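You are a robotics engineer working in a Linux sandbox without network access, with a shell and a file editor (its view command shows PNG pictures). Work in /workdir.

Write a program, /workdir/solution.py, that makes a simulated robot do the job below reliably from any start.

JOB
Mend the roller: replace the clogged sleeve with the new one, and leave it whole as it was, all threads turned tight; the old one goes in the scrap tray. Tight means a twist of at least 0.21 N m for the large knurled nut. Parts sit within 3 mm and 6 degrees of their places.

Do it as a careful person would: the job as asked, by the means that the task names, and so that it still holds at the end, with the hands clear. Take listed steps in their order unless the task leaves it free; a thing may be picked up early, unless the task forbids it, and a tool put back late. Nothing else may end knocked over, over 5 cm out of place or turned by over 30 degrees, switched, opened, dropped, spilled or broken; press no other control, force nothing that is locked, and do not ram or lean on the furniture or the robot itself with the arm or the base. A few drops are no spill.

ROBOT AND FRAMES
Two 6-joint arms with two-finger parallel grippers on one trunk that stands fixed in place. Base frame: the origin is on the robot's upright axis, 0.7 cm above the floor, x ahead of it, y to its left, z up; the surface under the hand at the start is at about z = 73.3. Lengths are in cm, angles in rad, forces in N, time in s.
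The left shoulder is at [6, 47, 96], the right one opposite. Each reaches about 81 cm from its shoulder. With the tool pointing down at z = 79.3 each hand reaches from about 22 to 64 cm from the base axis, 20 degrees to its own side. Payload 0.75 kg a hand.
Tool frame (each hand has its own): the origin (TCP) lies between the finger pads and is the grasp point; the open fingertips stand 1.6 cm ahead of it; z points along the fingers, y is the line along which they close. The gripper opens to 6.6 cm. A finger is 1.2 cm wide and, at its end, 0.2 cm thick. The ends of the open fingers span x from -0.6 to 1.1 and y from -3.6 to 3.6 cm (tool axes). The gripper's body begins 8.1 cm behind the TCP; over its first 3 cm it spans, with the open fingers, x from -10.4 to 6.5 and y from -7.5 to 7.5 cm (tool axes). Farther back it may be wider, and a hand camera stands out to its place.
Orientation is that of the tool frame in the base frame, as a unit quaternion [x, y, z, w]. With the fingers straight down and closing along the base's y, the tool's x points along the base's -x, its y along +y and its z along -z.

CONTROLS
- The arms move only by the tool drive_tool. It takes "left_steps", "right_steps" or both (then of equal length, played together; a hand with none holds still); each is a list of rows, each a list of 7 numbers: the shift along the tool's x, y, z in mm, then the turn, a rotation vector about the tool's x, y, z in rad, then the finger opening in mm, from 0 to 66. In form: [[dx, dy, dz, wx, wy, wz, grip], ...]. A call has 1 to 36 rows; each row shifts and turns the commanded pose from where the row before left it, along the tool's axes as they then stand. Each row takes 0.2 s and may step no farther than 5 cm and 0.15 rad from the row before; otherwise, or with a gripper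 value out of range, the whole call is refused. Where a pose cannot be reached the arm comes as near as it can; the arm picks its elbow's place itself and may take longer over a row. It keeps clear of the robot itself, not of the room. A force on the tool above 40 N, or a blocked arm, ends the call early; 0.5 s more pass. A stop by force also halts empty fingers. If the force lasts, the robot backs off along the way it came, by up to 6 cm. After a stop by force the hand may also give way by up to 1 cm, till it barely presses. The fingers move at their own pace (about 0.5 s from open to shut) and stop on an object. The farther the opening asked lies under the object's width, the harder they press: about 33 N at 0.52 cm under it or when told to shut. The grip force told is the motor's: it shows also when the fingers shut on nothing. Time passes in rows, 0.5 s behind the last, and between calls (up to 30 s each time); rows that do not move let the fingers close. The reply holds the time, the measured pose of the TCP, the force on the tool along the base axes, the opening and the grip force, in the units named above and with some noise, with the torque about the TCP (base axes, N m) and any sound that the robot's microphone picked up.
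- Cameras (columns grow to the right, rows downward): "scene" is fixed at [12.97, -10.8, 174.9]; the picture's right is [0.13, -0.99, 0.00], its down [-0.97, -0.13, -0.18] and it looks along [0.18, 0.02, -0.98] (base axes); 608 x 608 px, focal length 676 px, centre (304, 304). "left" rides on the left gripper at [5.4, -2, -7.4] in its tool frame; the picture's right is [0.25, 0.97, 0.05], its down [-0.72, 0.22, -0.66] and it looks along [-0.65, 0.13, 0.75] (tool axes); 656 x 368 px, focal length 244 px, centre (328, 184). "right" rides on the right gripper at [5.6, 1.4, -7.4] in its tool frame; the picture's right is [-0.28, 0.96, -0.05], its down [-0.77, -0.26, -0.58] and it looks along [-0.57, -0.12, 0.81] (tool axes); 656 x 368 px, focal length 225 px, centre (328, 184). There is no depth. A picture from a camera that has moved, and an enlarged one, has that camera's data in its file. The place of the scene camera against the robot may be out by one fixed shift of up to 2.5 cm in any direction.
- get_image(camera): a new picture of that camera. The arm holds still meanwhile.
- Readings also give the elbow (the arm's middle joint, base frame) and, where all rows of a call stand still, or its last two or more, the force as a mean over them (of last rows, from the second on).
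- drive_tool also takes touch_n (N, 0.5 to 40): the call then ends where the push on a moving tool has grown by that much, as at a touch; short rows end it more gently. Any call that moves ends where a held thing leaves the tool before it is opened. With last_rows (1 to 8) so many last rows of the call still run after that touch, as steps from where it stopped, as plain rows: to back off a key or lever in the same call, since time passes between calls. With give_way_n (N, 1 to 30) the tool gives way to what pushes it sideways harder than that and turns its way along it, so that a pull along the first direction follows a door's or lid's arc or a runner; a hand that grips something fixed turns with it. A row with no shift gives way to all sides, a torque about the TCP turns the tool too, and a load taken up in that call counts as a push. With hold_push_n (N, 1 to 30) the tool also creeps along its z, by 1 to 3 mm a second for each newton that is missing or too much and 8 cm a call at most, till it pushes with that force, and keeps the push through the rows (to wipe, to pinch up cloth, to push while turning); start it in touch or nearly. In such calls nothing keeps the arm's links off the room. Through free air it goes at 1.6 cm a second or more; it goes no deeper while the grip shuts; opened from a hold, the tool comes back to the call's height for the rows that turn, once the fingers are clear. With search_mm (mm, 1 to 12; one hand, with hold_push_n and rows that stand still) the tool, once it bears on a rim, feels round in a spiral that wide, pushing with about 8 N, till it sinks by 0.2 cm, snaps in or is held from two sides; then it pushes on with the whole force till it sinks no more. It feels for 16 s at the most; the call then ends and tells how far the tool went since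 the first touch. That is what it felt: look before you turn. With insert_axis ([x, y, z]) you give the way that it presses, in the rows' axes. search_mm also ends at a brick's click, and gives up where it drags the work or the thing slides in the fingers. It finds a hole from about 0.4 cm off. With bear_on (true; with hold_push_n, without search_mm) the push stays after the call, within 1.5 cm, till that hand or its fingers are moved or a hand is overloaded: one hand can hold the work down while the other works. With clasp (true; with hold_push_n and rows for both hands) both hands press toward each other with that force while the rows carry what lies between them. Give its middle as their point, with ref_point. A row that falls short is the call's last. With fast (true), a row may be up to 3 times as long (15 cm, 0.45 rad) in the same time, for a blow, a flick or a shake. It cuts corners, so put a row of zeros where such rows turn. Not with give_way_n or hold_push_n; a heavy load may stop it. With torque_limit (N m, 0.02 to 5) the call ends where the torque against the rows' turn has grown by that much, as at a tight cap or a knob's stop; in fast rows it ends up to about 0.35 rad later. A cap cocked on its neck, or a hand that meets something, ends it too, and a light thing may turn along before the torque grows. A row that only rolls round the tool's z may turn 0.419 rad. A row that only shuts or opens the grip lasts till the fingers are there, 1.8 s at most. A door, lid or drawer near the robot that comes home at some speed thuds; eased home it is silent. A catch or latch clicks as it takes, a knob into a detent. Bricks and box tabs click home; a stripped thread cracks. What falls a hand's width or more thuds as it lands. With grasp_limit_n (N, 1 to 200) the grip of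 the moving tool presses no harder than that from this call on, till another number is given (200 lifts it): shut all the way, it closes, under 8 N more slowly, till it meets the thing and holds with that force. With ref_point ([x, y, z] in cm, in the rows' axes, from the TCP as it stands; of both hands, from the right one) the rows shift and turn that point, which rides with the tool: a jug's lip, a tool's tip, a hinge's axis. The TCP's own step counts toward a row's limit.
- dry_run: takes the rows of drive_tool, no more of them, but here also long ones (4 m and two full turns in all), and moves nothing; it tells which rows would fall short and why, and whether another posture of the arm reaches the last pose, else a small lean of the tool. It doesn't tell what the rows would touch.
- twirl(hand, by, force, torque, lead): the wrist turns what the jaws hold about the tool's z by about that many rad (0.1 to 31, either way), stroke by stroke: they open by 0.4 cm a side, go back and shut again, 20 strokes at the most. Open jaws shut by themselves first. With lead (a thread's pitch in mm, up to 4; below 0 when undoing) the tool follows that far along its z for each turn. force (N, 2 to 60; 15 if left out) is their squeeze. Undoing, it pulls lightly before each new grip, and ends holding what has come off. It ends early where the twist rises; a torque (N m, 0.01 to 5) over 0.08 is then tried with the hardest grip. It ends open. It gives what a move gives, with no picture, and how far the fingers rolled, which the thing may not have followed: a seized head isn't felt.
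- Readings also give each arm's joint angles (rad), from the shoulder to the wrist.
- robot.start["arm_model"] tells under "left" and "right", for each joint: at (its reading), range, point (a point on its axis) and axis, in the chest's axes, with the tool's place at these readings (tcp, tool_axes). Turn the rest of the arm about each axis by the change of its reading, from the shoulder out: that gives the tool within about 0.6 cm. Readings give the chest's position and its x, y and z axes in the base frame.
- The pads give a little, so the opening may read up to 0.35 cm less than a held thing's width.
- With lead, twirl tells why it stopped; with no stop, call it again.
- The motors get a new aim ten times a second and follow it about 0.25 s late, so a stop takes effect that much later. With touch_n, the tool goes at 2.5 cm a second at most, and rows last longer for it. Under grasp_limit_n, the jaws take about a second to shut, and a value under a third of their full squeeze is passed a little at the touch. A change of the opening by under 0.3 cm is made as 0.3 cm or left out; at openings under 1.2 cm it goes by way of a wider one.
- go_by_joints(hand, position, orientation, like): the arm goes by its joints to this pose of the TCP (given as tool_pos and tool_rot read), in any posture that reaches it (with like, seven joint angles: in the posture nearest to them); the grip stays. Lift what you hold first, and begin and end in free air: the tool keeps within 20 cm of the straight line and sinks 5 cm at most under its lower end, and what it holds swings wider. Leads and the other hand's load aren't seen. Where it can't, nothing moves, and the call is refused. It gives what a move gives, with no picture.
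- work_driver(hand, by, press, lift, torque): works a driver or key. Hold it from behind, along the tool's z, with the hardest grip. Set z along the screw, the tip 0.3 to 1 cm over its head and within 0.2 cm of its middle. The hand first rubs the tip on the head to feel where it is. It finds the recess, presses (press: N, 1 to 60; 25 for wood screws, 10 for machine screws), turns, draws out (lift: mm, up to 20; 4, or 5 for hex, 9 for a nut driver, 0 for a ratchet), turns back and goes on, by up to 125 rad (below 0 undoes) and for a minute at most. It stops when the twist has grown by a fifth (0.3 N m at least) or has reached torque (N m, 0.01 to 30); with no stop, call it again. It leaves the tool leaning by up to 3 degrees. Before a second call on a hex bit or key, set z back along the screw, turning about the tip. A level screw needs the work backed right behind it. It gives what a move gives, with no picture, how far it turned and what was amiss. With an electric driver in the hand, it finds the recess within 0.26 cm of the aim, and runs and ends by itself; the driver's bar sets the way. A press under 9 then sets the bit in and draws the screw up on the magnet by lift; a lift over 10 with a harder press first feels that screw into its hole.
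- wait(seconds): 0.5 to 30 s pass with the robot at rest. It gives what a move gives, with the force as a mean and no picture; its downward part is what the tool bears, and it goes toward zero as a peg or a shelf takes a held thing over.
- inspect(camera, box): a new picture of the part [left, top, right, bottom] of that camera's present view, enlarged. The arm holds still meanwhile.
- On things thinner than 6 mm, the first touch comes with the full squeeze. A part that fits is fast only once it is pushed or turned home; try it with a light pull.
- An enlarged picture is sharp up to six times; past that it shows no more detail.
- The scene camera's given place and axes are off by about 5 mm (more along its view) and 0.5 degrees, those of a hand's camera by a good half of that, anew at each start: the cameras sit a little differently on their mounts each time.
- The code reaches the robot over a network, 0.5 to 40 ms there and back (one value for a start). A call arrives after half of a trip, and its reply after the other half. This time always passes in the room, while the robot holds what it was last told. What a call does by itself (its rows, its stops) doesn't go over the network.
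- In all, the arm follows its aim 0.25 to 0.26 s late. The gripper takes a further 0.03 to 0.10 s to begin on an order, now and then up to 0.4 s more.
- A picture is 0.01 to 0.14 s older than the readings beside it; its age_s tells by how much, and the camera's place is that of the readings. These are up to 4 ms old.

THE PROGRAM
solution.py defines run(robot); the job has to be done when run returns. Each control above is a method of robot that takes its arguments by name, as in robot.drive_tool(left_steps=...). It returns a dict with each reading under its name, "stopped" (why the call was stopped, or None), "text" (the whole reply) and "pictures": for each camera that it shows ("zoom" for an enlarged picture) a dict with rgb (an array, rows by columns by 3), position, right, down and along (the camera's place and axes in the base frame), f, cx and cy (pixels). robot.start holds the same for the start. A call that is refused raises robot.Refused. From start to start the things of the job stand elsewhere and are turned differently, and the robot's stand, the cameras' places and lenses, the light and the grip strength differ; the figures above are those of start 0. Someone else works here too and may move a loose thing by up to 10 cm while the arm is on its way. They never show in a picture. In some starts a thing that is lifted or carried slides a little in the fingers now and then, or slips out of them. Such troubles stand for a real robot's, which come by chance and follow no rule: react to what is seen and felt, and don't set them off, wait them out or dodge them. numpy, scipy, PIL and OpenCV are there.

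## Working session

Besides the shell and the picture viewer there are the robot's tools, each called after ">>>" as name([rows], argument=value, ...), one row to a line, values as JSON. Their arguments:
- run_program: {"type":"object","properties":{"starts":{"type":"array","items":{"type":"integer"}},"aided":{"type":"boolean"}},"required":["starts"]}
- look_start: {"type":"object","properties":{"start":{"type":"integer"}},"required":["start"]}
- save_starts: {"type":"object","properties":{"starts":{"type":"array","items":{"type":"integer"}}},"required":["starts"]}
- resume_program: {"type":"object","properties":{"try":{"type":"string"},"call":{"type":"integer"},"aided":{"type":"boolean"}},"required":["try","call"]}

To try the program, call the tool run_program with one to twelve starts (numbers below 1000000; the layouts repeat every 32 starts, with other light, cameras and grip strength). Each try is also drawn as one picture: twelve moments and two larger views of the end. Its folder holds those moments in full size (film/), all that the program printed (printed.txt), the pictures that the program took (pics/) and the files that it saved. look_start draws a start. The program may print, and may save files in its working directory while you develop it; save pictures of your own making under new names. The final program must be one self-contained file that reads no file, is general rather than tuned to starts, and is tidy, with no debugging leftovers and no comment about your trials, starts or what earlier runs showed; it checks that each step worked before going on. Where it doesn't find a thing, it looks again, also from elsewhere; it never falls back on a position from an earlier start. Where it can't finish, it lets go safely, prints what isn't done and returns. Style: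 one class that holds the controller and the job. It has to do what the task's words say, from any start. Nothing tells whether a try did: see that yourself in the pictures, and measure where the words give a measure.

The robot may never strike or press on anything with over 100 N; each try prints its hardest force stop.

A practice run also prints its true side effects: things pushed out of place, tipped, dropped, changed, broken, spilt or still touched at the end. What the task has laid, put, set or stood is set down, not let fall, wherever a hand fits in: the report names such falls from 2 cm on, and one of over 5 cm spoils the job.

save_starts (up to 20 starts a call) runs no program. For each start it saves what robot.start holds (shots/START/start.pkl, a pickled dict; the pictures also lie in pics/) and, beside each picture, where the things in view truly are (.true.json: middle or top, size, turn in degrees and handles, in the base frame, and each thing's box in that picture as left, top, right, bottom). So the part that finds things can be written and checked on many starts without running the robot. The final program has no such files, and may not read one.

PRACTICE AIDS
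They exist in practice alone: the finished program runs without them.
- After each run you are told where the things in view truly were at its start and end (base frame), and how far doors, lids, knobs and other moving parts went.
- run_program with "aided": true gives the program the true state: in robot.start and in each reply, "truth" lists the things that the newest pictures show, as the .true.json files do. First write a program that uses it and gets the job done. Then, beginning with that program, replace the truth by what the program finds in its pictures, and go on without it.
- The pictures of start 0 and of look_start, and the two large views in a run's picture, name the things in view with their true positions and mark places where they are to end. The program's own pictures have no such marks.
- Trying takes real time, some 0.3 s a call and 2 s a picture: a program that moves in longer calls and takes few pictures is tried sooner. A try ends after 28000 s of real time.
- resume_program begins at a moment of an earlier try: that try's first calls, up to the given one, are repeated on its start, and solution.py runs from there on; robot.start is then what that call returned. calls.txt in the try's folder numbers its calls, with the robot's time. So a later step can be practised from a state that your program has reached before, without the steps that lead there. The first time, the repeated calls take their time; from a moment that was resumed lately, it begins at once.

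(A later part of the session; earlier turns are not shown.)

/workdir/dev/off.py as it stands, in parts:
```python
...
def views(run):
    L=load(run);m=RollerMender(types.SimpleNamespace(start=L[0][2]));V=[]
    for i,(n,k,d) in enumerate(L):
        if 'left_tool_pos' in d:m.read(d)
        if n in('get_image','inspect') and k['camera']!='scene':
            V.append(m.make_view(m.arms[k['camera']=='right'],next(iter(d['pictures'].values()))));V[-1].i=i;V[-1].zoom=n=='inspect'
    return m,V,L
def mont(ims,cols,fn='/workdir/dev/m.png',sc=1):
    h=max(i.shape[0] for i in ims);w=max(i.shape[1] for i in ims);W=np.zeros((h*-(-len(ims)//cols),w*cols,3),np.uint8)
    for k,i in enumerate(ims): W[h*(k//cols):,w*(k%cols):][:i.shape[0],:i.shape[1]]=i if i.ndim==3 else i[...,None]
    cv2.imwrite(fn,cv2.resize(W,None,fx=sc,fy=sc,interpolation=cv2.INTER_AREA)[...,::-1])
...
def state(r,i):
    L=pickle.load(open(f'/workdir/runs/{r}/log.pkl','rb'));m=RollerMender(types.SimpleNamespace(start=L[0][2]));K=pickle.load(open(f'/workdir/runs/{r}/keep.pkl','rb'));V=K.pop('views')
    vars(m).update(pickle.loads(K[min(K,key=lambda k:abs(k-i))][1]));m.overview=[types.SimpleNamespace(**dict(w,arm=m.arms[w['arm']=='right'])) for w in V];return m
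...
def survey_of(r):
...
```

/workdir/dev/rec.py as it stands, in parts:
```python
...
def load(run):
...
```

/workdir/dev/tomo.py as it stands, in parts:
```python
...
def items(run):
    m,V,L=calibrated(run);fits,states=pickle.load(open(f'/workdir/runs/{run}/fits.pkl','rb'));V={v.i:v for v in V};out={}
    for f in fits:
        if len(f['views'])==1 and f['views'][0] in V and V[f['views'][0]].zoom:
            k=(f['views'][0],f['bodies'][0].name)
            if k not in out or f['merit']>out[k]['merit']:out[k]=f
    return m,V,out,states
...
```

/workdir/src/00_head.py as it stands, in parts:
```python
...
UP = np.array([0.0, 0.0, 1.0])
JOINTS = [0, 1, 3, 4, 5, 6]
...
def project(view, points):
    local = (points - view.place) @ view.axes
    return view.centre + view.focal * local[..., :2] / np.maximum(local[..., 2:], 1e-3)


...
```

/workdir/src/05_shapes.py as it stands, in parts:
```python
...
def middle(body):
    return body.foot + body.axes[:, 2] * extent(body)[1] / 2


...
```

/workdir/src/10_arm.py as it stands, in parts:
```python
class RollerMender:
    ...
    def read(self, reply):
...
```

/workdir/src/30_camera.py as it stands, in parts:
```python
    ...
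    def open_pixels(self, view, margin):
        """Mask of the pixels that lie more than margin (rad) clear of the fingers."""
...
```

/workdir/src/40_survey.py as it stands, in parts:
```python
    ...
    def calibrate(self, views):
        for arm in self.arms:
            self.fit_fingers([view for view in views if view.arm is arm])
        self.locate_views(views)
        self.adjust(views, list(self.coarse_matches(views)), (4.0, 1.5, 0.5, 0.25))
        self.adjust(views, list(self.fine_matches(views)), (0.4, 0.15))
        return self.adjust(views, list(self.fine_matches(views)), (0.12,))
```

>>> run_program(starts=[43,44,45,46,47,48,49,50,51,52], aided=true)

```text
start 43: the program ran to its end; ended at 1680 s after 1406 calls; force stops 0; side effects: none; picture: runs/031_start43/film.png
truly, at the start (base frame, cm): new sleeve middle [45.0, -20.4, 79.9], turned 101.0 degrees; blue end disc middle [35.7, 1.0, 90.2], turned -86.0 degrees; steel bush middle [35.7, 1.0, 92.0], turned -86.0 degrees; large knurled nut middle [35.7, 1.0, 93.8], turned -119.0 degrees; black tip cap middle [35.7, 1.0, 96.2], turned -86.0 degrees; clogged sleeve middle [35.7, 1.0, 85.1], turned -86.0 degrees; scrap top [32.3, -13.9, 75.0], turned 148.0 degrees; paint roller frame middle [35.2, 9.1, 85.4], turned -86.0 degrees; scrap tray middle [32.3, -13.9, 75.9], turned 148.0 degrees; roller job board middle [32.4, -2.7, 74.2], turned -86.0 degrees
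truly, at the end (base frame, cm): blue end disc middle [35.7, 1.1, 80.0], turned -86.0 degrees; new sleeve middle [45.0, -20.4, 79.9], turned 101.0 degrees; blue end disc middle [25.5, 22.4, 75.8], turned -5.0 degrees; steel bush middle [25.0, 7.0, 75.2], turned -158.0 degrees; large knurled nut middle [24.9, 1.2, 75.7], turned 140.0 degrees; black tip cap middle [45.0, 16.2, 75.6], turned -70.0 degrees; clogged sleeve middle [32.3, -13.7, 80.3], turned -83.0 degrees; scrap top [32.3, -13.9, 75.0], turned 148.0 degrees
look_over: the roller, the new sleeve and the tray are not all in sight #52
locate: the tray is nowhere in sight #574
put_on: the new sleeve is not where it was #597
locate: the new sleeve is nowhere in sight #845
put_on: the new sleeve is not where it was #871
locate: the tray is nowhere in sight #986
put_on: the new sleeve is not where it was #1033
put_on: the new sleeve is not where it was #1101
put_on: the new sleeve is not where it was #1170
put_on: the new sleeve is not where it was #1236
locate: the tray is nowhere in sight #1353
put_on: the new sleeve is not where it was #1400
END False 12

start 44: the program ran to its end; ended at 1273 s after 1006 calls; force stops 0; side effects: none; picture: runs/031_start44/film.png
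truly, at the start (base frame, cm): blue end disc middle [45.0, -7.7, 79.1], turned -84.0 degrees; new sleeve middle [48.4, -32.2, 79.0], turned -174.0 degrees; blue end disc middle [45.0, -7.7, 88.5], turned -84.0 degrees; steel bush middle [45.0, -7.7, 90.1], turned -84.0 degrees; large knurled nut middle [45.0, -7.7, 91.7], turned -84.0 degrees; black tip cap middle [45.0, -7.7, 93.9], turned -84.0 degrees; clogged sleeve middle [45.0, -7.7, 83.8], turned -84.0 degrees; scrap top [30.6, -27.1, 74.6], turned 84.0 degrees; paint roller frame middle [44.3, -0.3, 84.0], turned -84.0 degrees; scrap tray middle [30.6, -27.1, 75.4], turned 84.0 degrees; roller job board middle [40.9, -8.3, 73.8], turned -96.0 degrees
truly, at the end (base frame, cm): blue end disc middle [44.8, -10.0, 79.1], turned -86.0 degrees; new sleeve middle [44.8, -9.9, 83.8], turned -145.0 degrees; blue end disc middle [44.8, -10.0, 88.5], turned -88.0 degrees; steel bush middle [44.7, -10.0, 90.1], turned -85.0 degrees; large knurled nut middle [44.7, -10.0, 91.7], turned -146.0 degrees; black tip cap middle [44.7, -10.0, 93.9], turned -77.0 degrees; clogged sleeve middle [30.8, -26.7, 79.4], turned -99.0 degrees; scrap top [30.6, -27.1, 74.6], turned 84.0 degrees
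park: the cap does not come off #104
END True 1

start 45: the program ran to its end; ended at 1135 s after 937 calls; force stops 0; side effects: none; picture: runs/031_start45/film.png
truly, at the start (base frame, cm): blue end disc middle [43.7, 5.6, 79.9], turned -79.0 degrees; new sleeve middle [43.1, -10.8, 79.7], turned -37.0 degrees; blue end disc middle [43.7, 5.6, 90.4], turned -79.0 degrees; steel bush middle [43.7, 5.6, 92.2], turned -79.0 degrees; large knurled nut middle [43.7, 5.6, 94.1], turned -166.0 degrees; black tip cap middle [43.7, 5.6, 96.5], turned -79.0 degrees; clogged sleeve middle [43.7, 5.6, 85.1], turned -79.0 degrees; scrap top [27.9, -14.9, 74.7], turned 83.0 degrees; scrap tray middle [27.9, -14.9, 75.5], turned 83.0 degrees; paint roller frame middle [42.1, 13.8, 85.4], turned -79.0 degrees; roller job board middle [36.0, 4.6, 73.9], turned -94.0 degrees
truly, at the end (base frame, cm): blue end disc middle [43.8, 5.5, 79.8], turned -79.0 degrees; new sleeve middle [43.8, 5.5, 85.1], turned -30.0 degrees; blue end disc middle [43.7, 5.5, 90.4], turned -87.0 degrees; steel bush middle [43.6, 5.6, 92.2], turned -76.0 degrees; large knurled nut middle [43.7, 5.6, 93.9], turned 107.0 degrees; black tip cap middle [43.7, 5.6, 96.5], turned -77.0 degrees; clogged sleeve middle [27.8, -14.8, 80.1], turned -89.0 degrees; scrap top [27.9, -14.9, 74.7], turned 83.0 degrees
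END True 0

start 46: the program ran to its end; ended at 2643 s after 2331 calls; force stops 1, the hardest at 40 N; side effects: none; picture: runs/031_start46/film.png
truly, at the start (base frame, cm): blue end disc middle [45.0, 7.2, 79.9], turned -76.0 degrees; new sleeve middle [48.6, -8.5, 79.8], turned -104.0 degrees; blue end disc middle [45.0, 7.2, 90.3], turned -76.0 degrees; steel bush middle [45.0, 7.2, 92.2], turned -76.0 degrees; large knurled nut middle [45.0, 7.2, 93.9], turned -76.0 degrees; black tip cap middle [45.0, 7.2, 96.4], turned -76.0 degrees; clogged sleeve middle [45.0, 7.2, 85.1], turned -76.0 degrees; scrap top [28.0, -10.8, 74.9], turned 89.0 degrees; scrap tray middle [28.0, -10.8, 75.6], turned 89.0 degrees; paint roller frame middle [43.0, 15.2, 85.4], turned -76.0 degrees; roller job board middle [36.5, 7.0, 74.1], turned -95.0 degrees
truly, at the end (base frame, cm): blue end disc middle [44.7, 7.2, 79.9], turned -76.0 degrees; new sleeve middle [48.6, -8.4, 79.8], turned -104.0 degrees; blue end disc middle [42.5, -2.9, 76.1], turned -40.0 degrees; steel bush middle [38.9, -8.7, 75.1], turned -38.0 degrees; large knurled nut middle [41.4, 0.1, 75.8], turned 59.0 degrees; black tip cap middle [39.1, -4.1, 75.5], turned -94.0 degrees; clogged sleeve middle [44.7, 7.2, 85.1], turned -76.0 degrees; scrap top [28.0, -10.7, 74.9], turned 89.0 degrees
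unscrew: the left arm was stopped #216
park: the bush cannot be brought to its place as it is held #404
park: there is no level place under the disc #535
park: the disc is not where it was #730
locate: the disc is nowhere in sight #966
locate: the disc is nowhere in sight #1163
locate: the disc is nowhere in sight #1359
locate: the disc is nowhere in sight #1548
locate: the disc is nowhere in sight #1748
locate: the disc is nowhere in sight #1943
locate: the disc is nowhere in sight #2135
locate: the disc is nowhere in sight #2326
END False 12

start 47: the program ran to its end; ended at 1088 s after 916 calls; force stops 0; side effects: none; picture: runs/031_start47/film.png
truly, at the start (base frame, cm): blue end disc middle [39.1, -0.3, 80.9], turned -81.0 degrees; new sleeve middle [45.1, -21.4, 80.8], turned -49.0 degrees; blue end disc middle [39.1, -0.3, 91.1], turned -81.0 degrees; steel bush middle [39.1, -0.3, 92.9], turned -81.0 degrees; large knurled nut middle [39.1, -0.3, 94.7], turned 174.0 degrees; black tip cap middle [39.1, -0.3, 97.0], turned -81.0 degrees; clogged sleeve middle [39.1, -0.3, 86.0], turned -81.0 degrees; scrap top [30.1, -16.7, 76.0], turned 99.0 degrees; paint roller frame middle [37.8, 7.7, 86.3], turned -81.0 degrees; scrap tray middle [30.1, -16.7, 76.7], turned 99.0 degrees; roller job board middle [36.4, 0.5, 75.1], turned -86.0 degrees
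truly, at the end (base frame, cm): new sleeve middle [39.2, -0.1, 86.0], turned -26.0 degrees; blue end disc middle [39.3, -0.1, 91.1], turned -81.0 degrees; steel bush middle [39.3, -0.1, 92.9], turned -72.0 degrees; large knurled nut middle [39.2, -0.1, 94.6], turned 21.0 degrees; black tip cap middle [39.2, -0.1, 97.0], turned -81.0 degrees; clogged sleeve middle [30.3, -16.7, 81.2], turned -87.0 degrees; scrap top [30.1, -16.6, 76.0], turned 99.0 degrees
END True 0

start 48: the program ran to its end; ended at 1226 s after 963 calls; force stops 0; side effects: none; picture: runs/031_start48/film.png
truly, at the start (base frame, cm): blue end disc middle [51.0, 14.8, 81.0], turned -68.0 degrees; new sleeve middle [52.7, -0.1, 80.9], turned -61.0 degrees; blue end disc middle [51.0, 14.8, 91.6], turned -68.0 degrees; steel bush middle [51.0, 14.8, 93.5], turned -68.0 degrees; large knurled nut middle [51.0, 14.8, 95.2], turned -68.0 degrees; black tip cap middle [51.0, 14.8, 97.7], turned -68.0 degrees; clogged sleeve middle [51.0, 14.8, 86.3], turned -68.0 degrees; scrap top [37.3, -4.8, 75.9], turned 105.0 degrees; paint roller frame middle [47.8, 22.5, 86.6], turned -68.0 degrees; roller job board middle [45.2, 13.2, 75.1], turned -87.0 degrees
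truly, at the end (base frame, cm): blue end disc middle [51.0, 14.6, 81.0], turned -67.0 degrees; new sleeve middle [51.0, 14.6, 86.3], turned -61.0 degrees; blue end disc middle [51.0, 14.6, 91.6], turned -68.0 degrees; steel bush middle [50.9, 14.7, 93.4], turned -63.0 degrees; large knurled nut middle [51.0, 14.7, 95.2], turned 154.0 degrees; black tip cap middle [51.0, 14.7, 97.7], turned -65.0 degrees; clogged sleeve middle [37.3, -5.2, 81.3], turned -90.0 degrees; scrap top [37.4, -4.8, 75.9], turned 105.0 degrees
END True 0

start 49: the program ran to its end; ended at 1104 s after 940 calls; force stops 0; side effects: none; picture: runs/031_start49/film.png
truly, at the start (base frame, cm): blue end disc middle [40.7, 7.5, 79.8], turned -103.0 degrees; new sleeve middle [52.1, 4.9, 79.7], turned -149.0 degrees; blue end disc middle [40.7, 7.5, 90.4], turned -103.0 degrees; steel bush middle [40.7, 7.5, 92.2], turned -103.0 degrees; large knurled nut middle [40.7, 7.5, 94.0], turned -127.0 degrees; black tip cap middle [40.7, 7.5, 96.4], turned -103.0 degrees; clogged sleeve middle [40.7, 7.5, 85.1], turned -103.0 degrees; scrap top [41.7, -20.6, 74.7], turned -110.0 degrees; paint roller frame middle [42.6, 15.6, 85.4], turned -103.0 degrees; roller job board middle [37.8, 5.4, 73.9], turned -97.0 degrees; scrap tray middle [41.7, -20.6, 75.5], turned -110.0 degrees
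truly, at the end (base frame, cm): blue end disc middle [40.5, 7.7, 79.8], turned -105.0 degrees; new sleeve middle [40.6, 7.7, 85.1], turned -141.0 degrees; blue end disc middle [40.5, 7.7, 90.4], turned -178.0 degrees; steel bush middle [40.5, 7.7, 92.2], turned -110.0 degrees; large knurled nut middle [40.5, 7.7, 93.9], turned -16.0 degrees; black tip cap middle [40.5, 7.7, 96.4], turned -111.0 degrees; clogged sleeve middle [41.5, -20.5, 80.1], turned 121.0 degrees; scrap top [41.7, -20.5, 74.7], turned -110.0 degrees
END True 0

start 50: the program ran to its end; ended at 1344 s after 1196 calls; force stops 0; side effects: none; picture: runs/031_start50/film.png
truly, at the start (base frame, cm): blue end disc middle [40.9, 3.9, 79.3], turned -99.0 degrees; new sleeve middle [52.9, -17.6, 79.2], turned 78.0 degrees; blue end disc middle [40.9, 3.9, 89.2], turned -99.0 degrees; steel bush middle [40.9, 3.9, 90.9], turned -99.0 degrees; large knurled nut middle [40.9, 3.9, 92.7], turned 15.0 degrees; black tip cap middle [40.9, 3.9, 94.9], turned -99.0 degrees; clogged sleeve middle [40.9, 3.9, 84.2], turned -99.0 degrees; scrap top [38.2, -12.2, 74.6], turned 113.0 degrees; paint roller frame middle [42.0, 11.6, 84.5], turned -99.0 degrees; scrap tray middle [38.2, -12.2, 75.4], turned 113.0 degrees; roller job board middle [39.5, 0.8, 73.8], turned -88.0 degrees
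truly, at the end (base frame, cm): blue end disc middle [40.3, 4.0, 79.3], turned -94.0 degrees; new sleeve middle [40.3, 4.0, 84.2], turned 107.0 degrees; blue end disc middle [40.4, 4.0, 89.2], turned -168.0 degrees; steel bush middle [40.3, 4.0, 90.9], turned -109.0 degrees; large knurled nut middle [40.3, 3.9, 92.5], turned -38.0 degrees; black tip cap middle [40.3, 3.9, 94.9], turned -102.0 degrees; clogged sleeve middle [38.0, -12.0, 79.6], turned -100.0 degrees; scrap top [38.2, -12.2, 74.6], turned 113.0 degrees
END True 0

start 51: the program ran to its end; ended at 1183 s after 1025 calls; force stops 0; side effects: none; picture: runs/031_start51/film.png
truly, at the start (base frame, cm): blue end disc middle [42.2, 8.2, 81.2], turned -103.0 degrees; new sleeve middle [48.8, -16.7, 81.1], turned -47.0 degrees; blue end disc middle [42.2, 8.2, 91.5], turned -103.0 degrees; steel bush middle [42.2, 8.2, 93.3], turned -103.0 degrees; large knurled nut middle [42.2, 8.2, 95.0], turned -103.0 degrees; black tip cap middle [42.2, 8.2, 97.5], turned -103.0 degrees; clogged sleeve middle [42.2, 8.2, 86.4], turned -103.0 degrees; scrap top [33.0, -13.3, 76.2], turned 92.0 degrees; paint roller frame middle [44.0, 16.2, 86.6], turned -103.0 degrees; scrap tray middle [33.0, -13.3, 77.0], turned 92.0 degrees; roller job board middle [40.7, 5.2, 75.3], turned -94.0 degrees
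truly, at the end (base frame, cm): blue end disc middle [42.3, 8.0, 81.2], turned -102.0 degrees; new sleeve middle [42.4, 8.0, 86.3], turned -126.0 degrees; blue end disc middle [42.3, 8.0, 91.5], turned 91.0 degrees; steel bush middle [42.3, 8.0, 93.3], turned 156.0 degrees; large knurled nut middle [42.3, 8.0, 95.0], turned -119.0 degrees; black tip cap middle [42.3, 8.0, 97.5], turned -106.0 degrees; clogged sleeve middle [33.1, -13.4, 81.5], turned -117.0 degrees; scrap top [33.0, -13.4, 76.2], turned 92.0 degrees
END True 0

start 52: the program ran to its end; ended at 1610 s after 1443 calls; force stops 0; side effects: none; picture: runs/031_start52/film.png
truly, at the start (base frame, cm): blue end disc middle [39.3, 2.3, 80.7], turned -94.0 degrees; new sleeve middle [45.8, -18.2, 80.6], turned -179.0 degrees; blue end disc middle [39.3, 2.3, 91.1], turned -94.0 degrees; steel bush middle [39.3, 2.3, 92.9], turned -94.0 degrees; large knurled nut middle [39.3, 2.3, 94.6], turned 25.0 degrees; black tip cap middle [39.3, 2.3, 97.1], turned -94.0 degrees; clogged sleeve middle [39.3, 2.3, 85.9], turned -94.0 degrees; scrap top [32.1, -19.7, 75.7], turned 95.0 degrees; paint roller frame middle [39.9, 10.5, 86.1], turned -94.0 degrees; scrap tray middle [32.1, -19.7, 76.5], turned 95.0 degrees; roller job board middle [38.1, 0.1, 74.8], turned -87.0 degrees
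truly, at the end (base frame, cm): blue end disc middle [41.0, 1.7, 80.7], turned -90.0 degrees; new sleeve middle [45.8, -18.2, 80.6], turned -179.0 degrees; blue end disc middle [34.9, -6.4, 76.4], turned -43.0 degrees; steel bush middle [27.2, 3.4, 75.9], turned -101.0 degrees; large knurled nut middle [29.3, 13.1, 76.3], turned -106.0 degrees; black tip cap middle [29.1, -6.6, 76.2], turned -102.0 degrees; clogged sleeve middle [41.0, 1.7, 85.9], turned -90.0 degrees; scrap top [32.1, -19.7, 75.7], turned 95.0 degrees
scrap: the old sleeve is not where it was #414
locate: the axle is nowhere in sight #509
locate: the axle is nowhere in sight #599
locate: the axle is nowhere in sight #696
locate: the axle is nowhere in sight #791
locate: the axle is nowhere in sight #885
locate: the axle is nowhere in sight #973
locate: the axle is nowhere in sight #1067
locate: the axle is nowhere in sight #1165
locate: the axle is nowhere in sight #1259
locate: the axle is nowhere in sight #1349
locate: the axle is nowhere in sight #1441
END False 12
```

```bash
cd /workdir; cat dev/seg.py; grep -v -E "settle|press|roll " runs/031_start43/out.txt | cut -c1-150 | head -130
```

```text
# seg.py RUN_startS from to [name]: log lines with the true pose of one part
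import sys,re,pickle,numpy as np
d='runs/'+sys.argv[1];a,b=int(sys.argv[2]),int(sys.argv[3]);nm=sys.argv[4] if len(sys.argv)>4 else '?'
L=pickle.load(open(d+'/log.pkl','rb'));cur=0;last=None;stops=0
for l in open(d+'/out.txt'):
    l=l.rstrip();m=re.search(r'#(\d+)(?:\+(\d+))?',l)
    if m:cur=int(m[1])+int(m[2] or 0)
    if not a<=cur<=b or l.startswith(('Trouble','>locate axle','>locate tray')) or '(tray)' in l:continue
    if ' ! ' in l and 'stopped' in l:
        stops+=1
        if stops>3:continue
    T=[(t['centre'],t['tilt']) for t in L[min(cur,len(L))-1][2].get('truth') or [] if nm in t['name'] and not(nm=='disc' and t['tilt']<20 and 78.8<t['centre'][2]<82.5 and len(sys.argv)<6)]
    print(re.sub(r' +',' ',re.sub(r' s[01]\.\d+| t\d+\.\d','',l))[:135],T if T and T!=last else '');last=T or last
>look_over  #1 t0.0
 accept 0.28 (axle lower disc old sleeve) 0.10 =True #53+0 [36.04  1.38 81.37] s1.044
 accept 0.05 (new sleeve) 0.15 =False #53+0 [56.31 10.85 75.42] s1.044
look_over RAISED the roller, the new sleeve and the tray are not all in sight
Trouble: the roller, the new sleeve and the tray are not all in sight.
>look_over  #53 t61.5
 accept 0.20 (axle lower disc old sleeve) 0.10 =True #105+0 [36.51  1.79 81.49] s1.036
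 accept 0.24 (new sleeve) 0.15 =True #105+0 [ 46.33 -19.28  75.07] s1.036
 accept 0.29 (tray) 0.15 =True #105+0 [ 33.43 -13.03  75.07] s0.981
>measure_roller  #105 t146.2
 choose_grip cap (([36.51  1.79 95.37] 0)) =(0.09 left ([0.45 0.   1.88])) #105+0 
 accept 0.33 (axle lower disc stand) 0.13 =True #112+0 d[-0.9  0.6  0.9] s1.036
 accept 0.24 (axle lower disc stand) 0.10 =True #121+0 d[ 0.9 -1.1 -3.7] s1.050
>park cap #121 t196.7
 choose_grip cap (([36.5   1.73 95.28] 2.15)) =(0.11 left ([0.45 0.   1.89])) #121+0 
 accept 0.38 (axle lower disc stand) 0.13 =True #125+0 d[0.  0.4 0.3] s1.051
 accept 0.36 (axle lower disc stand) 0.13 =True #129+0 d[0.2 0.  0.1] s1.051
 shut_fingers left cap = #132+2 w1.74 33N
      ! 140 215.0 heard: pop
  accept 0.43 (cap) 0.15 =True #144+0 d[0.1 0.7 0.8] s1.051
 check_hold left = #142+2 d[ 0.2  0.  -0.6] tilt[ 0.1  0.5 -0.1]
 choose_spot left =[45.15 17.1  74.68] #144+0 
  accept 0.48 (cap) 0.15 =True #150+0 d[-0.2  0.3 -0.2] s1.051
 check_hold left = #148+2 d[-0.1  0.1  0.1] tilt[ 0.1 -0.1 -0.1]
 accept 0.41 (cap) 0.18 =True #166+0 d[-0.1  0.1 -0.3] s1.051
>unscrew  #166 t238.4
 accept 0.39 (nut) 0.18 =True #172+0 d[-0.8  0.4  0.9] s1.051
 accept 0.33 (nut) 0.18 =True #177+0 d[ 0.7 -0.9 -0. ] s1.051
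 shut_fingers left nut 200 = #180+2 w3.06 33N
 accept 0.33 (nut) 0.18 =True #188+0 d[-0.1  0.   0.2] s1.051
 shut_fingers left nut 12 = #193+2 w3.12 10N
 accept 0.35 (nut) 0.18 =True #201+0 d[ 0.1 -0.1 -0.1] s1.051
 shut_fingers left nut 12 = #203+2 w3.03 10N
 shut_fingers left nut = #206+1 w2.97 32N
 accept 0.34 (nut) 0.18 =True #216+0 d[0.1 0.  0.3] s1.051
 shut_fingers left nut 12 = #219+2 w3.06 10N
 shut_fingers left nut = #222+1 w2.97 32N
 accept 0.38 (nut) 0.18 =True #232+0 d[-0.3 -0.  -0.1] s1.051
 shut_fingers left nut 12 = #235+2 w3.03 10N
 shut_fingers left nut = #238+1 w2.97 32N
 accept 0.37 (nut) 0.18 =True #250+0 d[ 0.  -0.2  0. ] s1.051
 shut_fingers left nut 12 = #255+2 w3.03 10N
 shut_fingers left nut = #258+1 w2.97 32N
>park nut #265 t414.9
 choose_grip nut (([36.5   1.69 93.63] 4.67)) =(0.04 left ([0.5  0.   2.06])) #265+0 
 accept 0.38 (nut) 0.18 =True #269+0 d[-0.6  1.3 -1.1] s1.051
 accept 0.40 (nut) 0.18 =True #273+0 d[ 0.1 -0.1  0.2] s1.051
 shut_fingers left nut = #277+2 w3.03 33N
  accept 0.44 (nut) 0.15 =True #294+0 d[ 0.9 -0.6 -0.6] s1.051
 check_hold left = #292+2 d[-0.9  0.3  0.7] tilt[ 0.1 -1.2 -0. ]
 choose_spot left =[25.65  1.5  74.68] #294+0 
  accept 0.48 (nut) 0.15 =True #299+0 d[0.8 0.5 0. ] s1.051
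 check_hold left = #297+2 d[ 0.2 -0.1 -0.2] tilt[0.1 0.3 0. ]
 accept 0.41 (nut) 0.18 =True #315+0 d[0.6 0.8 0.4] s1.051
>park bush #315 t462.1
 choose_grip bush (([36.46  1.81 91.53] 5.93)) =(0.41 left ([0.42 0.   1.83])) #315+0 
 accept 0.35 (axle lower disc stand) 0.13 =True #321+0 d[-0.   0.1  0.3] s1.051
 accept 0.35 (axle lower disc stand) 0.13 =True #324+0 d[0.  0.3 0.4] s1.051
 shut_fingers left bush = #327+2 w2.13 33N
  accept 0.54 (bush) 0.15 =True #344+0 d[-0.1  0.6 -0.2] s1.051
 check_hold left = #342+2 d[ 0.2  0.1 -0.1] tilt[0.1 0.2 0.1]
 choose_spot left =[25.65  7.35 74.68] #344+0 
  accept 0.50 (bush) 0.15 =True #349+0 d[ 0.6  0.4 -0.1] s1.051
 check_hold left = #347+2 d[ 0. -0. -0.] tilt[ 0.1 -0.  -0. ]
 accept 0.43 (bush) 0.18 =True #366+0 d[ 0.3  0.2 -1. ] s1.051
>park disc #366 t510.2
 choose_grip disc (([36.46  1.85 89.29] 8.24)) =(0.23 left ([0.54 0.   3.08])) #366+0 
 accept 0.34 (axle lower disc stand) 0.13 =True #372+0 d[ 0.3 -0.2 -0.1] s1.051
 accept 0.37 (axle lower disc stand) 0.13 =True #375+0 d[-0.5 -0.   0.1] s1.051
 shut_fingers left disc = #380+2 w4.50 33N
  accept 0.42 (disc) 0.15 =True #396+0 d[0.3 0.2 0.2] s1.051
 check_hold left = #394+2 d[-0.2  0.1 -0.4] tilt[0.1 0.2 0. ]
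 choose_spot left =[25.65 22.95 74.68] #396+0 
  accept 0.48 (disc) 0.15 =True #402+0 d[-0.2 -0.1 -0.6] s1.051
 check_hold left = #400+2 d[0.  0.1 0.3] tilt[-0.1  0.  -0. ]
 accept 0.41 (disc) 0.18 =True #421+0 d[-0.1  0.2  0.1] s1.051
>scrap  #421 t562.6
 choose_grip old sleeve (([36.43  1.83 80.04] 17.49) ([ 33.43 -13.03  75.52] 4.50)) =(0.16 left ([4.68 0.   6.93])) #421+0 
 choose_grip old sleeve (([36.43  1.83 80.04] 17.49) ([ 33.43 -13.03  75.52] 4.50)) =(0.16 left ([4.68 0.   6.93])) #421+0 
 accept 0.36 (axle lower disc stand) 0.13 =True #427+0 d[ 1.  -0.4  0.5] s1.051
 accept 0.36 (axle lower disc stand) 0.13 =True #432+0 d[-0.2  0.1 -0.4] s1.051
 shut_fingers left old sleeve = #437+2 w5.55 33N
  accept 0.36 (old sleeve) 0.15 =True #456+0 d[0.2 0.7 0.3] s1.051
 check_hold left = #454+2 d[-0.2  0.3 -0.5] tilt[ 0.1  0.4 -0.1]
  accept 0.36 (old sleeve) 0.15 =True #462+0 d[ 0.   0.6 -0.3] s1.051
 check_hold left = #460+2 d[ 0.6  0.  -0.3] tilt[ 0.1 -0.3 -0. ]
 accept 0.36 (old sleeve) 0.18 =True #477+0 d[ 0.3  0.7 -0.1] s1.051
>locate tray #477 t618.1
 accept 0.24 (tray) 0.25 =False #495+0 d[ 2.9 -1.8 -0.9] s0.981
 >search tray #495 t636.9
  accept 0.11 (tray) 0.15 =False #575+0 d[-222.4  598.2   -9.6] s1.026
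locate RAISED the tray is nowhere in sight
Trouble: the tray is nowhere in sight.
>locate tray #575 t724.8
 accept 0.26 (tray) 0.25 =True #592+0 d[ 1.8 -1.7 -1.6] s0.981
>put_on new sleeve #592 t746.1
 choose_grip new sleeve (([ 46.33 -19.28  75.07] 4.00) ([36.51  1.79 80.06] 17.49)) =(0.34 right ([3.34 0.   7.67])) #592+0 
 choose_grip new sleeve (([ 46.33 -19.28  75.07] 4.00) ([36.51  1.79 80.06] 17.49)) =(0.34 right ([3.34 0.   7.67])) #592+0 
 accept 0.04 (new sleeve) 0.18 =False #598+0 d[5.  1.5 5.7] s1.051
put_on RAISED the new sleeve is not where it was
Trouble: the new sleeve is not where it was.
>free_hand  #598 t752.4
>locate axle #601 t757.1
 accept 0.17 (axle lower disc stand) 0.12 =True #621+0 d[-0.3  0.2 -1. ] s1.051
>locate tray #621 t776.1
 accept 0.28 (tray) 0.25 =True #639+0 d[ 0.   0.1 -0.2] s0.981
>locate new sleeve #639 t793.9
 >is_on_axle new sleeve #639 t793.9
 >recognise new sleeve [ 46.33 -19.28  74.68] #639 t793.9
  accept 0.23 (new sleeve) 0.23 =False #660+0 d[ 1.7 -3.6 -4.1] s1.051
 >search new sleeve #660 t820.8
  >recognise new sleeve [37.65  1.5  74.68] #744 t908.9
   accept 0.04 (new sleeve) 0.23 =False #766+0 d[-86.3 215.5  -4.1] s1.051
  >recognise new sleeve [ 35.7  -17.55  74.68] #766 t938.4
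   accept 0.05 (new sleeve) 0.23 =False #787+0 d[-95.4  19.6   7.1] s1.051
  >recognise new sleeve [39.9  -2.55 74.68] #787 t965.7
   accept 0.09 (new sleeve) 0.23 =False #808+0 d[-47.5 193.2  26. ] s1.051
  >recognise new sleeve [34.65 -7.8  74.68] #808 t998.3
   accept 0.05 (new sleeve) 0.23 =False #826+0 d[-111.2   85.6   -4.4] s1.051
  >recognise new sleeve [26.7   5.7  74.68] #826 t1020.8
   accept 0.07 (new sleeve) 0.23 =False #846+0 d[-150.3  240.8   24.9] s1.051
locate RAISED the new sleeve is nowhere in sight
Trouble: the new sleeve is nowhere in sight.
>locate new sleeve #846 t1043.2
 >is_on_axle new sleeve #846 t1043.2
 >recognise new sleeve [ 46.33 -19.28  74.68] #846 t1043.2
  accept 0.25 (new sleeve) 0.23 =True #866+0 d[ 1.2 -3.5 -4.1] s1.051
>put_on new sleeve #866 t1068.7
 choose_grip new sleeve (([ 46.45 -19.63  74.66] 4.00) ([36.48  1.81 79.96] 17.49)) =(0.34 right ([3.34 0.   7.67])) #866+0 
 choose_grip new sleeve (([ 46.45 -19.63  74.66] 4.00) ([36.48  1.81 79.96] 17.49)) =(0.34 right ([3.34 0.   7.67])) #866+0 
```

```bash
cd /workdir && export OMP_NUM_THREADS=1 OPENBLAS_NUM_THREADS=1 && cat > dev/c1.py <<'E'
exec(open('dev/off.py').read())
r=sys.argv[1]
m,V,L=views(r);V=V[:32];del L
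mont([v.rgb for v in V[:16]],4,sc=.55)
for k in (0,16):
    if len(V)<k+16 or V[k].zoom:break
    W=V[k:k+16];t=time.time();n=m.calibrate(W);print('inliers',n,'table %.2f'%m.table,time.time()-t)
    for a in m.arms:print(a.name,(a.flaws[0]*100),a.flaws[1]*100,a.flaws[2]*1e4,a.camera_shift,a.camera_turn*100)
E
python3 dev/c1.py 031_start43
```

```text
inliers [281 246 162 243 313 195  83 119 301 242 192 183 267 284 104 217] table 73.97 12.948597431182861
left [ 2.59  0.   -0.29 -3.37  2.5   3.15] [ 0.27  0.34 -0.06  0.65  0.05  0.05] [ 0.   -1.34  1.44  3.59  0.22 -0.  ] [ 0.46 -0.11 -0.17] [ 0.06 -0.39  0.02]
right [ 4.35  0.09 -1.01 -8.1  -3.99 -5.19] [ 0.02  0.19  0.34  0.   -0.2   0.03] [ 0.    0.98 -0.91  1.45 -3.62 -0.  ] [-0.31 -0.29  0.43] [-0.01 -0.55 -0.02]
inliers [176 162 144 142 177 137  63  74 157  93  10  65 178 176  41   1] table 74.57 12.487223148345947
left [ 4.14  0.43 -1.48 -3.3   3.69  3.25] [ 0.18 -0.9  -1.1   1.78 -1.66  0.2 ] [ -0.    -1.98   2.47   9.08 -12.4    0.  ] [ 0.91 -0.22 -0.34] [-0.24 -1.26  0.  ]
right [ 2.06  0.8  -1.32 -6.73  2.25 -9.54] [ 3.77  0.8   1.92  3.48 -8.4   0.14] [  0.     3.55 -14.1    8.64  -0.75  -0.  ] [-0.62 -0.57  0.87] [ 1.39 -1.45 -0.05]
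```

View /workdir/dev/m.png

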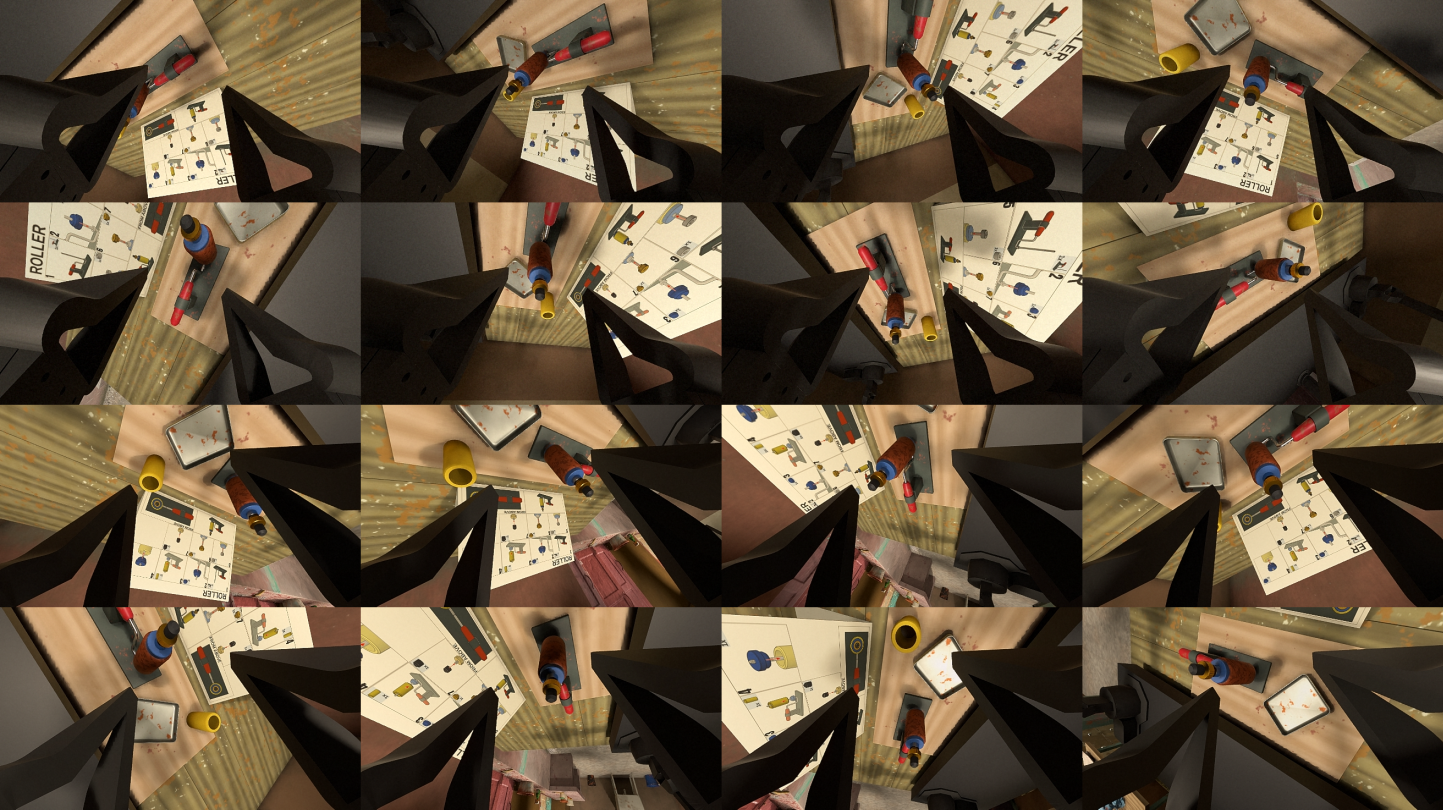

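```bash
cd /workdir && export OMP_NUM_THREADS=1 OPENBLAS_NUM_THREADS=1 && sed -i 's/t=time.time();n=m.calibrate/m.locate_views(W);t=time.time();n=m.calibrate/' dev/c1.py && python3 dev/c1.py 031_start43; python3 -c "
import pickle,numpy as np;np.set_printoptions(precision=2,suppress=True,linewidth=200)
t,A=pickle.load(open('runs/031_start43/cal.pkl','rb'));print(t)
for f,s,c in A:print(f[0]*100,f[1]*100,f[2]*1e4,s,c*100)"
```

```text
inliers [281 246 162 243 313 195  83 119 301 242 192 183 267 284 104 217] table 73.97 12.445326566696167
left [ 2.59  0.   -0.29 -3.37  2.5   3.15] [ 0.27  0.34 -0.06  0.65  0.05  0.05] [ 0.   -1.34  1.44  3.59  0.22 -0.  ] [ 0.46 -0.11 -0.17] [ 0.06 -0.39  0.02]
right [ 4.35  0.09 -1.01 -8.1  -3.99 -5.19] [ 0.02  0.19  0.34  0.   -0.2   0.03] [ 0.    0.98 -0.91  1.45 -3.62 -0.  ] [-0.31 -0.29  0.43] [-0.01 -0.55 -0.02]
inliers [225 174 165 211 215 180  97 125 171  52   6  92 145 119  24   1] table 74.11 13.198935985565186
left [ 3.65  0.5  -0.39 -3.38  2.61  3.01] [-0.09  0.28 -0.62  0.8  -0.72  0.03] [ 0.   -2.46  2.72  4.76 -5.45  0.  ] [ 0.45 -0.11 -0.17] [ 0.06 -0.45  0.01]
right [ 1.76  2.27 -1.05 -6.09  0.2  -8.99] [ 2.36 -1.08  0.68  4.34 -8.39  0.31] [ -0.     2.25 -10.74   9.43   0.88   0.  ] [-0.32 -0.29  0.44] [ 1.74 -1.53 -0.  ]
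74.17856899018177
[ 3.69  0.32 -0.27 -3.39  2.59  3.01] [-0.06  0.24 -0.54  0.89 -0.58  0.03] [ 0.   -2.23  2.27  5.02 -4.44 -0.  ] [ 0.45 -0.11 -0.17] [ 0.06 -0.46  0.01]
[ 1.81  2.25 -1.06 -6.17  0.13 -9.03] [ 2.18 -0.28  1.04  4.85 -8.15  0.3 ] [  0.     2.05 -10.17  12.52   0.38  -0.  ] [-0.32 -0.29  0.44] [ 1.78 -1.62 -0.02]
```

```bash
cd /workdir && export OMP_NUM_THREADS=1 OPENBLAS_NUM_THREADS=1 && cat > dev/c2.py <<'E'
exec(open('dev/off.py').read())
r=sys.argv[1]
m,V,L=views(r);V=V[:32]
for k,v in enumerate(V):
    d=L[v.i-1][2];q=np.array(d[v.arm.name+'_joint angles'])[JOINTS]*v.arm.sign
    if k%16>7:print(k,v.i,q,np.abs(q-v.q).max().round(3),d[v.arm.name+'_wrist_force'],d[v.arm.name+'_tool_pos'])
mont([v.rgb for v in V[24:32]],4,sc=.55)
E
python3 dev/c2.py 031_start43
```

```text
8 30 [ 0.8  -0.06  1.64  0.    1.56 -0.01] 0.002 [-6.0, -6.6, -4.6] [29.82, -22.38, 106.0]
9 33 [ 0.61 -0.12  1.77  0.41  1.3  -0.19] 0.001 [7.6, 6.5, 3.2] [31.0, -19.85, 105.94]
10 36 [ 1.34  0.02  1.62 -0.42  1.36 -0.23] 0.003 [-2.4, -11.1, -5.1] [22.92, -10.4, 105.95]
11 39 [1.15 0.52 0.82 0.   1.71 1.39] 0.001 [-6.9, -17.5, -8.9] [26.74, -0.14, 106.01]
12 42 [ 1.2  -0.07  1.81 -0.47  0.83  3.06] 0.003 [5.2, 10.2, 3.2] [28.29, -8.02, 105.8]
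13 45 [ 0.93  0.21  1.31  0.    1.42 -0.6 ] 0.003 [-5.8, -6.5, -3.9] [33.59, -10.11, 106.0]
14 48 [ 0.58  0.25  1.24  0.    1.54 -1.5 ] 0.002 [-7.8, -3.8, -3.9] [43.69, -22.05, 106.04]
15 51 [ 0.57 -0.01  1.74  0.54  0.9   2.97] 0.004 [7.0, 6.4, 1.0] [40.01, -15.85, 105.72]
24 82 [ 0.87 -0.11  1.56  0.08  1.74  0.04] 0.002 [-5.0, -8.3, -5.6] [25.15, -21.96, 109.98]
25 85 [ 0.62 -0.2   1.76  0.49  1.44 -0.11] 0.002 [7.6, 6.1, 4.5] [27.13, -20.51, 109.37]
26 88 [ 1.21  0.08  1.51 -0.34  1.44 -0.21] 0.003 [-1.9, -10.0, -4.4] [26.38, -11.2, 106.03]
27 91 [1.07 0.5  0.73 0.08 1.86 1.44] 0.001 [-5.6, -12.6, -6.8] [28.01, -3.39, 109.66]
28 94 [ 1.16 -0.1   1.84  2.75 -0.89 -0.02] 3.143 [4.2, 9.5, 0.4] [28.46, -10.54, 105.3]
29 97 [ 0.95  0.23  1.19  0.08  1.58 -0.55] 0.002 [-7.3, -7.6, -5.2] [30.82, -9.23, 108.91]
30 100 [ 0.62  0.31  1.04  0.08  1.74 -1.45] 0.003 [-13.1, -8.5, -8.9] [41.69, -19.36, 109.45]
31 103 [ 0.5   0.07  1.55 -2.57 -1.05 -0.04] 3.143 [9.3, 5.7, 1.9] [42.88, -15.9, 109.09]
```

View /workdir/dev/m.png

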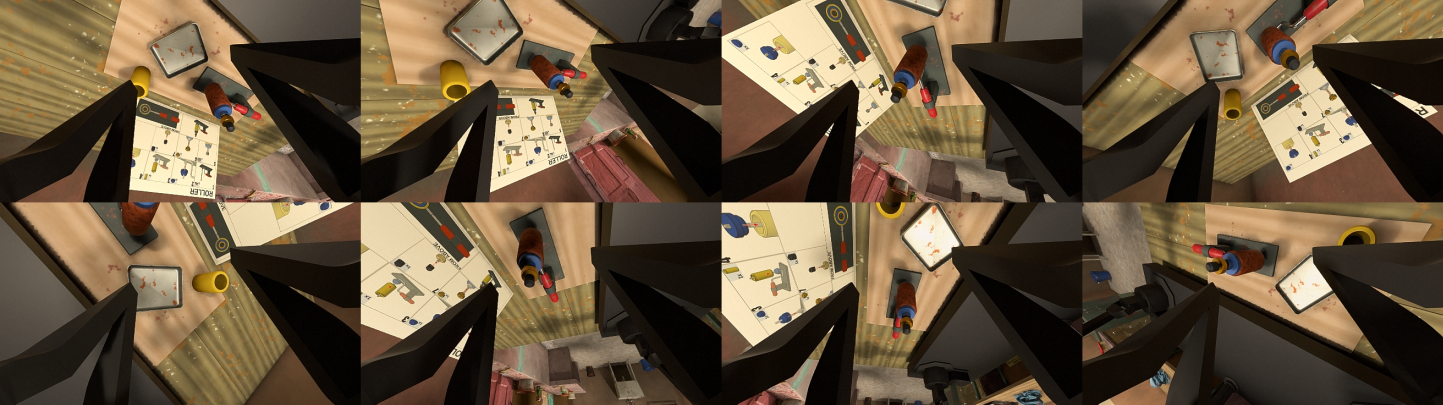

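```bash
cd /workdir && export OMP_NUM_THREADS=1 OPENBLAS_NUM_THREADS=1 && cat > dev/c3.py <<'E'
exec(open('dev/off.py').read())
out=[]
for d in sorted(glob.glob('runs/028*')+glob.glob('runs/03[01]*')):
    r=d[5:];m,V,T=survey_of(r);s=state(r,130)
    if 'stand' not in s.things and 'plate' not in s.things:continue
    P={'new':middle(s.things['new sleeve'])+2*UP,'old':middle(s.things['old sleeve'])-1*UP,'tray':s.things['tray'].foot}
    for a in m.arms:
        row=[]
        for n,p in P.items():
            H=[]
            for v in V:
                if v.arm is not a:continue
                x,y=np.rint(project(v,p)).astype(int)
                if 3<x<650 and 3<y<364 and m.open_pixels(v,.04)[y,x]:
                    l=np.log(v.rgb[y-2:y+3,x-2:x+3].mean((0,1))+6);H.append(l[::2]-l[1])
            row.append(np.median(H,0) if H else np.full(2,np.nan))
        F=np.mean([v.rgb[m.open_pixels(v,0)==0].mean(0) for v in V if v.arm is a],0);l=np.log(F+1);row.append(l[::2]-l[1])
        out.append(np.ravel(row))
        if r=='031_start43':print(r,out[-1])
out=np.array(out);print(np.nanpercentile(out,[0,5,25,50,75,95,100],axis=0))
E
python3 dev/c3.py
```

```text
031_start43 [ 0.26 -1.57  0.85 -0.82  0.07 -0.18  0.21 -0.28]
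031_start43 [ 0.36 -1.71  0.84 -0.8   0.2  -0.25  0.25 -0.33]
[[ 0.04 -1.71  0.47 -1.35 -0.1  -0.25  0.01 -0.33]
 [ 0.08 -1.58  0.52 -0.97 -0.06 -0.18  0.05 -0.28]
 [ 0.11 -1.14  0.61 -0.73 -0.01 -0.11  0.12 -0.25]
 [ 0.18 -0.93  0.67 -0.41  0.02 -0.07  0.15 -0.19]
 [ 0.23 -0.79  0.74 -0.3   0.06 -0.05  0.19 -0.15]
 [ 0.29 -0.64  0.84 -0.22  0.11 -0.    0.25 -0.1 ]
 [ 0.38 -0.6   0.91 -0.16  0.2   0.03  0.32 -0.06]]
```

```bash
cd /workdir && python3 dev/seg.py 031_start46 0 125 | head -20; python3 dev/seg.py 031_start46 195 275 nut | cut -c1-170
```

```text
>look_over #1 
 accept 0.23 (axle lower disc old sleeve) 0.10 =True #53+0 [45.52 7.58 81.64] 
 accept 0.28 (new sleeve) 0.15 =True #53+0 [49.38 -8.05 75.08] 
>measure_roller #53 
 choose_grip cap (([45.52 7.58 95.64] 0)) =(0.09 left ([0.55 0. 1.87])) #53+0 
 accept 0.30 (axle lower disc stand) 0.13 =True #60+0 d[-1.5 0.6 1.9] 
 roll left -2.09 =0.08 #60+1 q-2.09 T0.08 w6.60 
 roll left 4.20 =0.07 #63+1 q2.09 T-0.07 w6.60 
 roll left -2.09 =0.10 #66+1 q0.02 T0.10 w6.60 
 accept 0.26 (axle lower disc stand) 0.10 =True #69+0 d[ 1.3 -1.1 -6.1] 
>park cap #69 
 choose_grip cap (([45.5 7.53 95.55] 2.16)) =(0.10 left ([0.55 0. 1.9 ])) #69+0 
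 accept 0.31 (axle lower disc stand) 0.13 =True #73+0 d[0.1 0.1 0. ] 
 settle left [45.38 7.68 99.29] 0.15 = #73+1 e[ 0.3 -0.7 -0.7] F[ 1. -1. 4.] w6.60 
 accept 0.31 (axle lower disc stand) 0.13 =True #76+0 d[-0. 0.1 0.1] 
 settle left [45.63 7.43 98.13] = #76+1 e[-0.6 0.5 0.1] F[ 1. -1. 4.] w3.50 
 press left [45.63 7.43 97.53] 5 =-0.08 #77+2 e[-0.1 0.4 -0.8] F[ 5. -6. 4.] w3.50 
 shut_fingers left cap = #79+2 w1.77 33N 
 ! 90 135.3 heard: pop 
 press left [45.63 7.43 98.73] 30 =-2.76 #81+10 e[ 5.4 -5.5 27.6] F[-1. 1. -5.] w1.77 
 settle left [45.37 7.48 95.65] 0.06 = #189+6 e[ 0.4 -0. 0.8] F[ 16. -16. 2.] w4.82 [([44.9, 7.2, 94.4], 0)]
 shut_fingers left nut 12 = #195+2 w3.07 9N 
 roll left -5.20 =0.13 #197+1 q-2.60 T0.13 w3.06 [([44.8, 7.2, 94.5], 0)]
 shut_fingers left nut = #198+1 w3.02 32N 
 press left [45.36 7.41 96.61] 5 =0.60 #199+3 e[ 0. 0. -6.] F[-1. 2. -5.] w3.02 
 roll left 5.20 =0.09 #205+1 q2.60 T-0.09 w4.82 
 accept 0.38 (nut) 0.18 =True #208+0 d[-0.1 0.2 0.2] 
 settle left [45.36 7.5 95.77] 0.06 = #208+2 e[-0.1 -0. -0.9] F[-14. 14. -4.] w4.82 
 shut_fingers left nut 12 = #210+2 w3.06 10N 
 roll left -5.20 =0.13 #212+1 q-2.59 T0.13 w3.06 [([44.9, 7.2, 94.6], 0)]
 shut_fingers left nut = #213+1 w3.02 32N 
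 ! 216 346.9 stopped in row 2 (left hand): the force on the tool passed its limit at 40 N (the readings are from after the stop); the c 
 press RAISED the left arm was stopped 
unscrew RAISED the left arm was stopped 
>free_hand #217 [([44.7, 7.1, 94.6], 0)]
 accept 0.25 (axle lower disc stand) 0.12 =True #236+0 d[-1.4 0. 1.6] 
>locate nut #254 
 >is_on_axle nut #254 
 accept 0.32 (nut) 0.17 =True #270+0 d[-2. -0.2 1.8] 
>unscrew #270 
```

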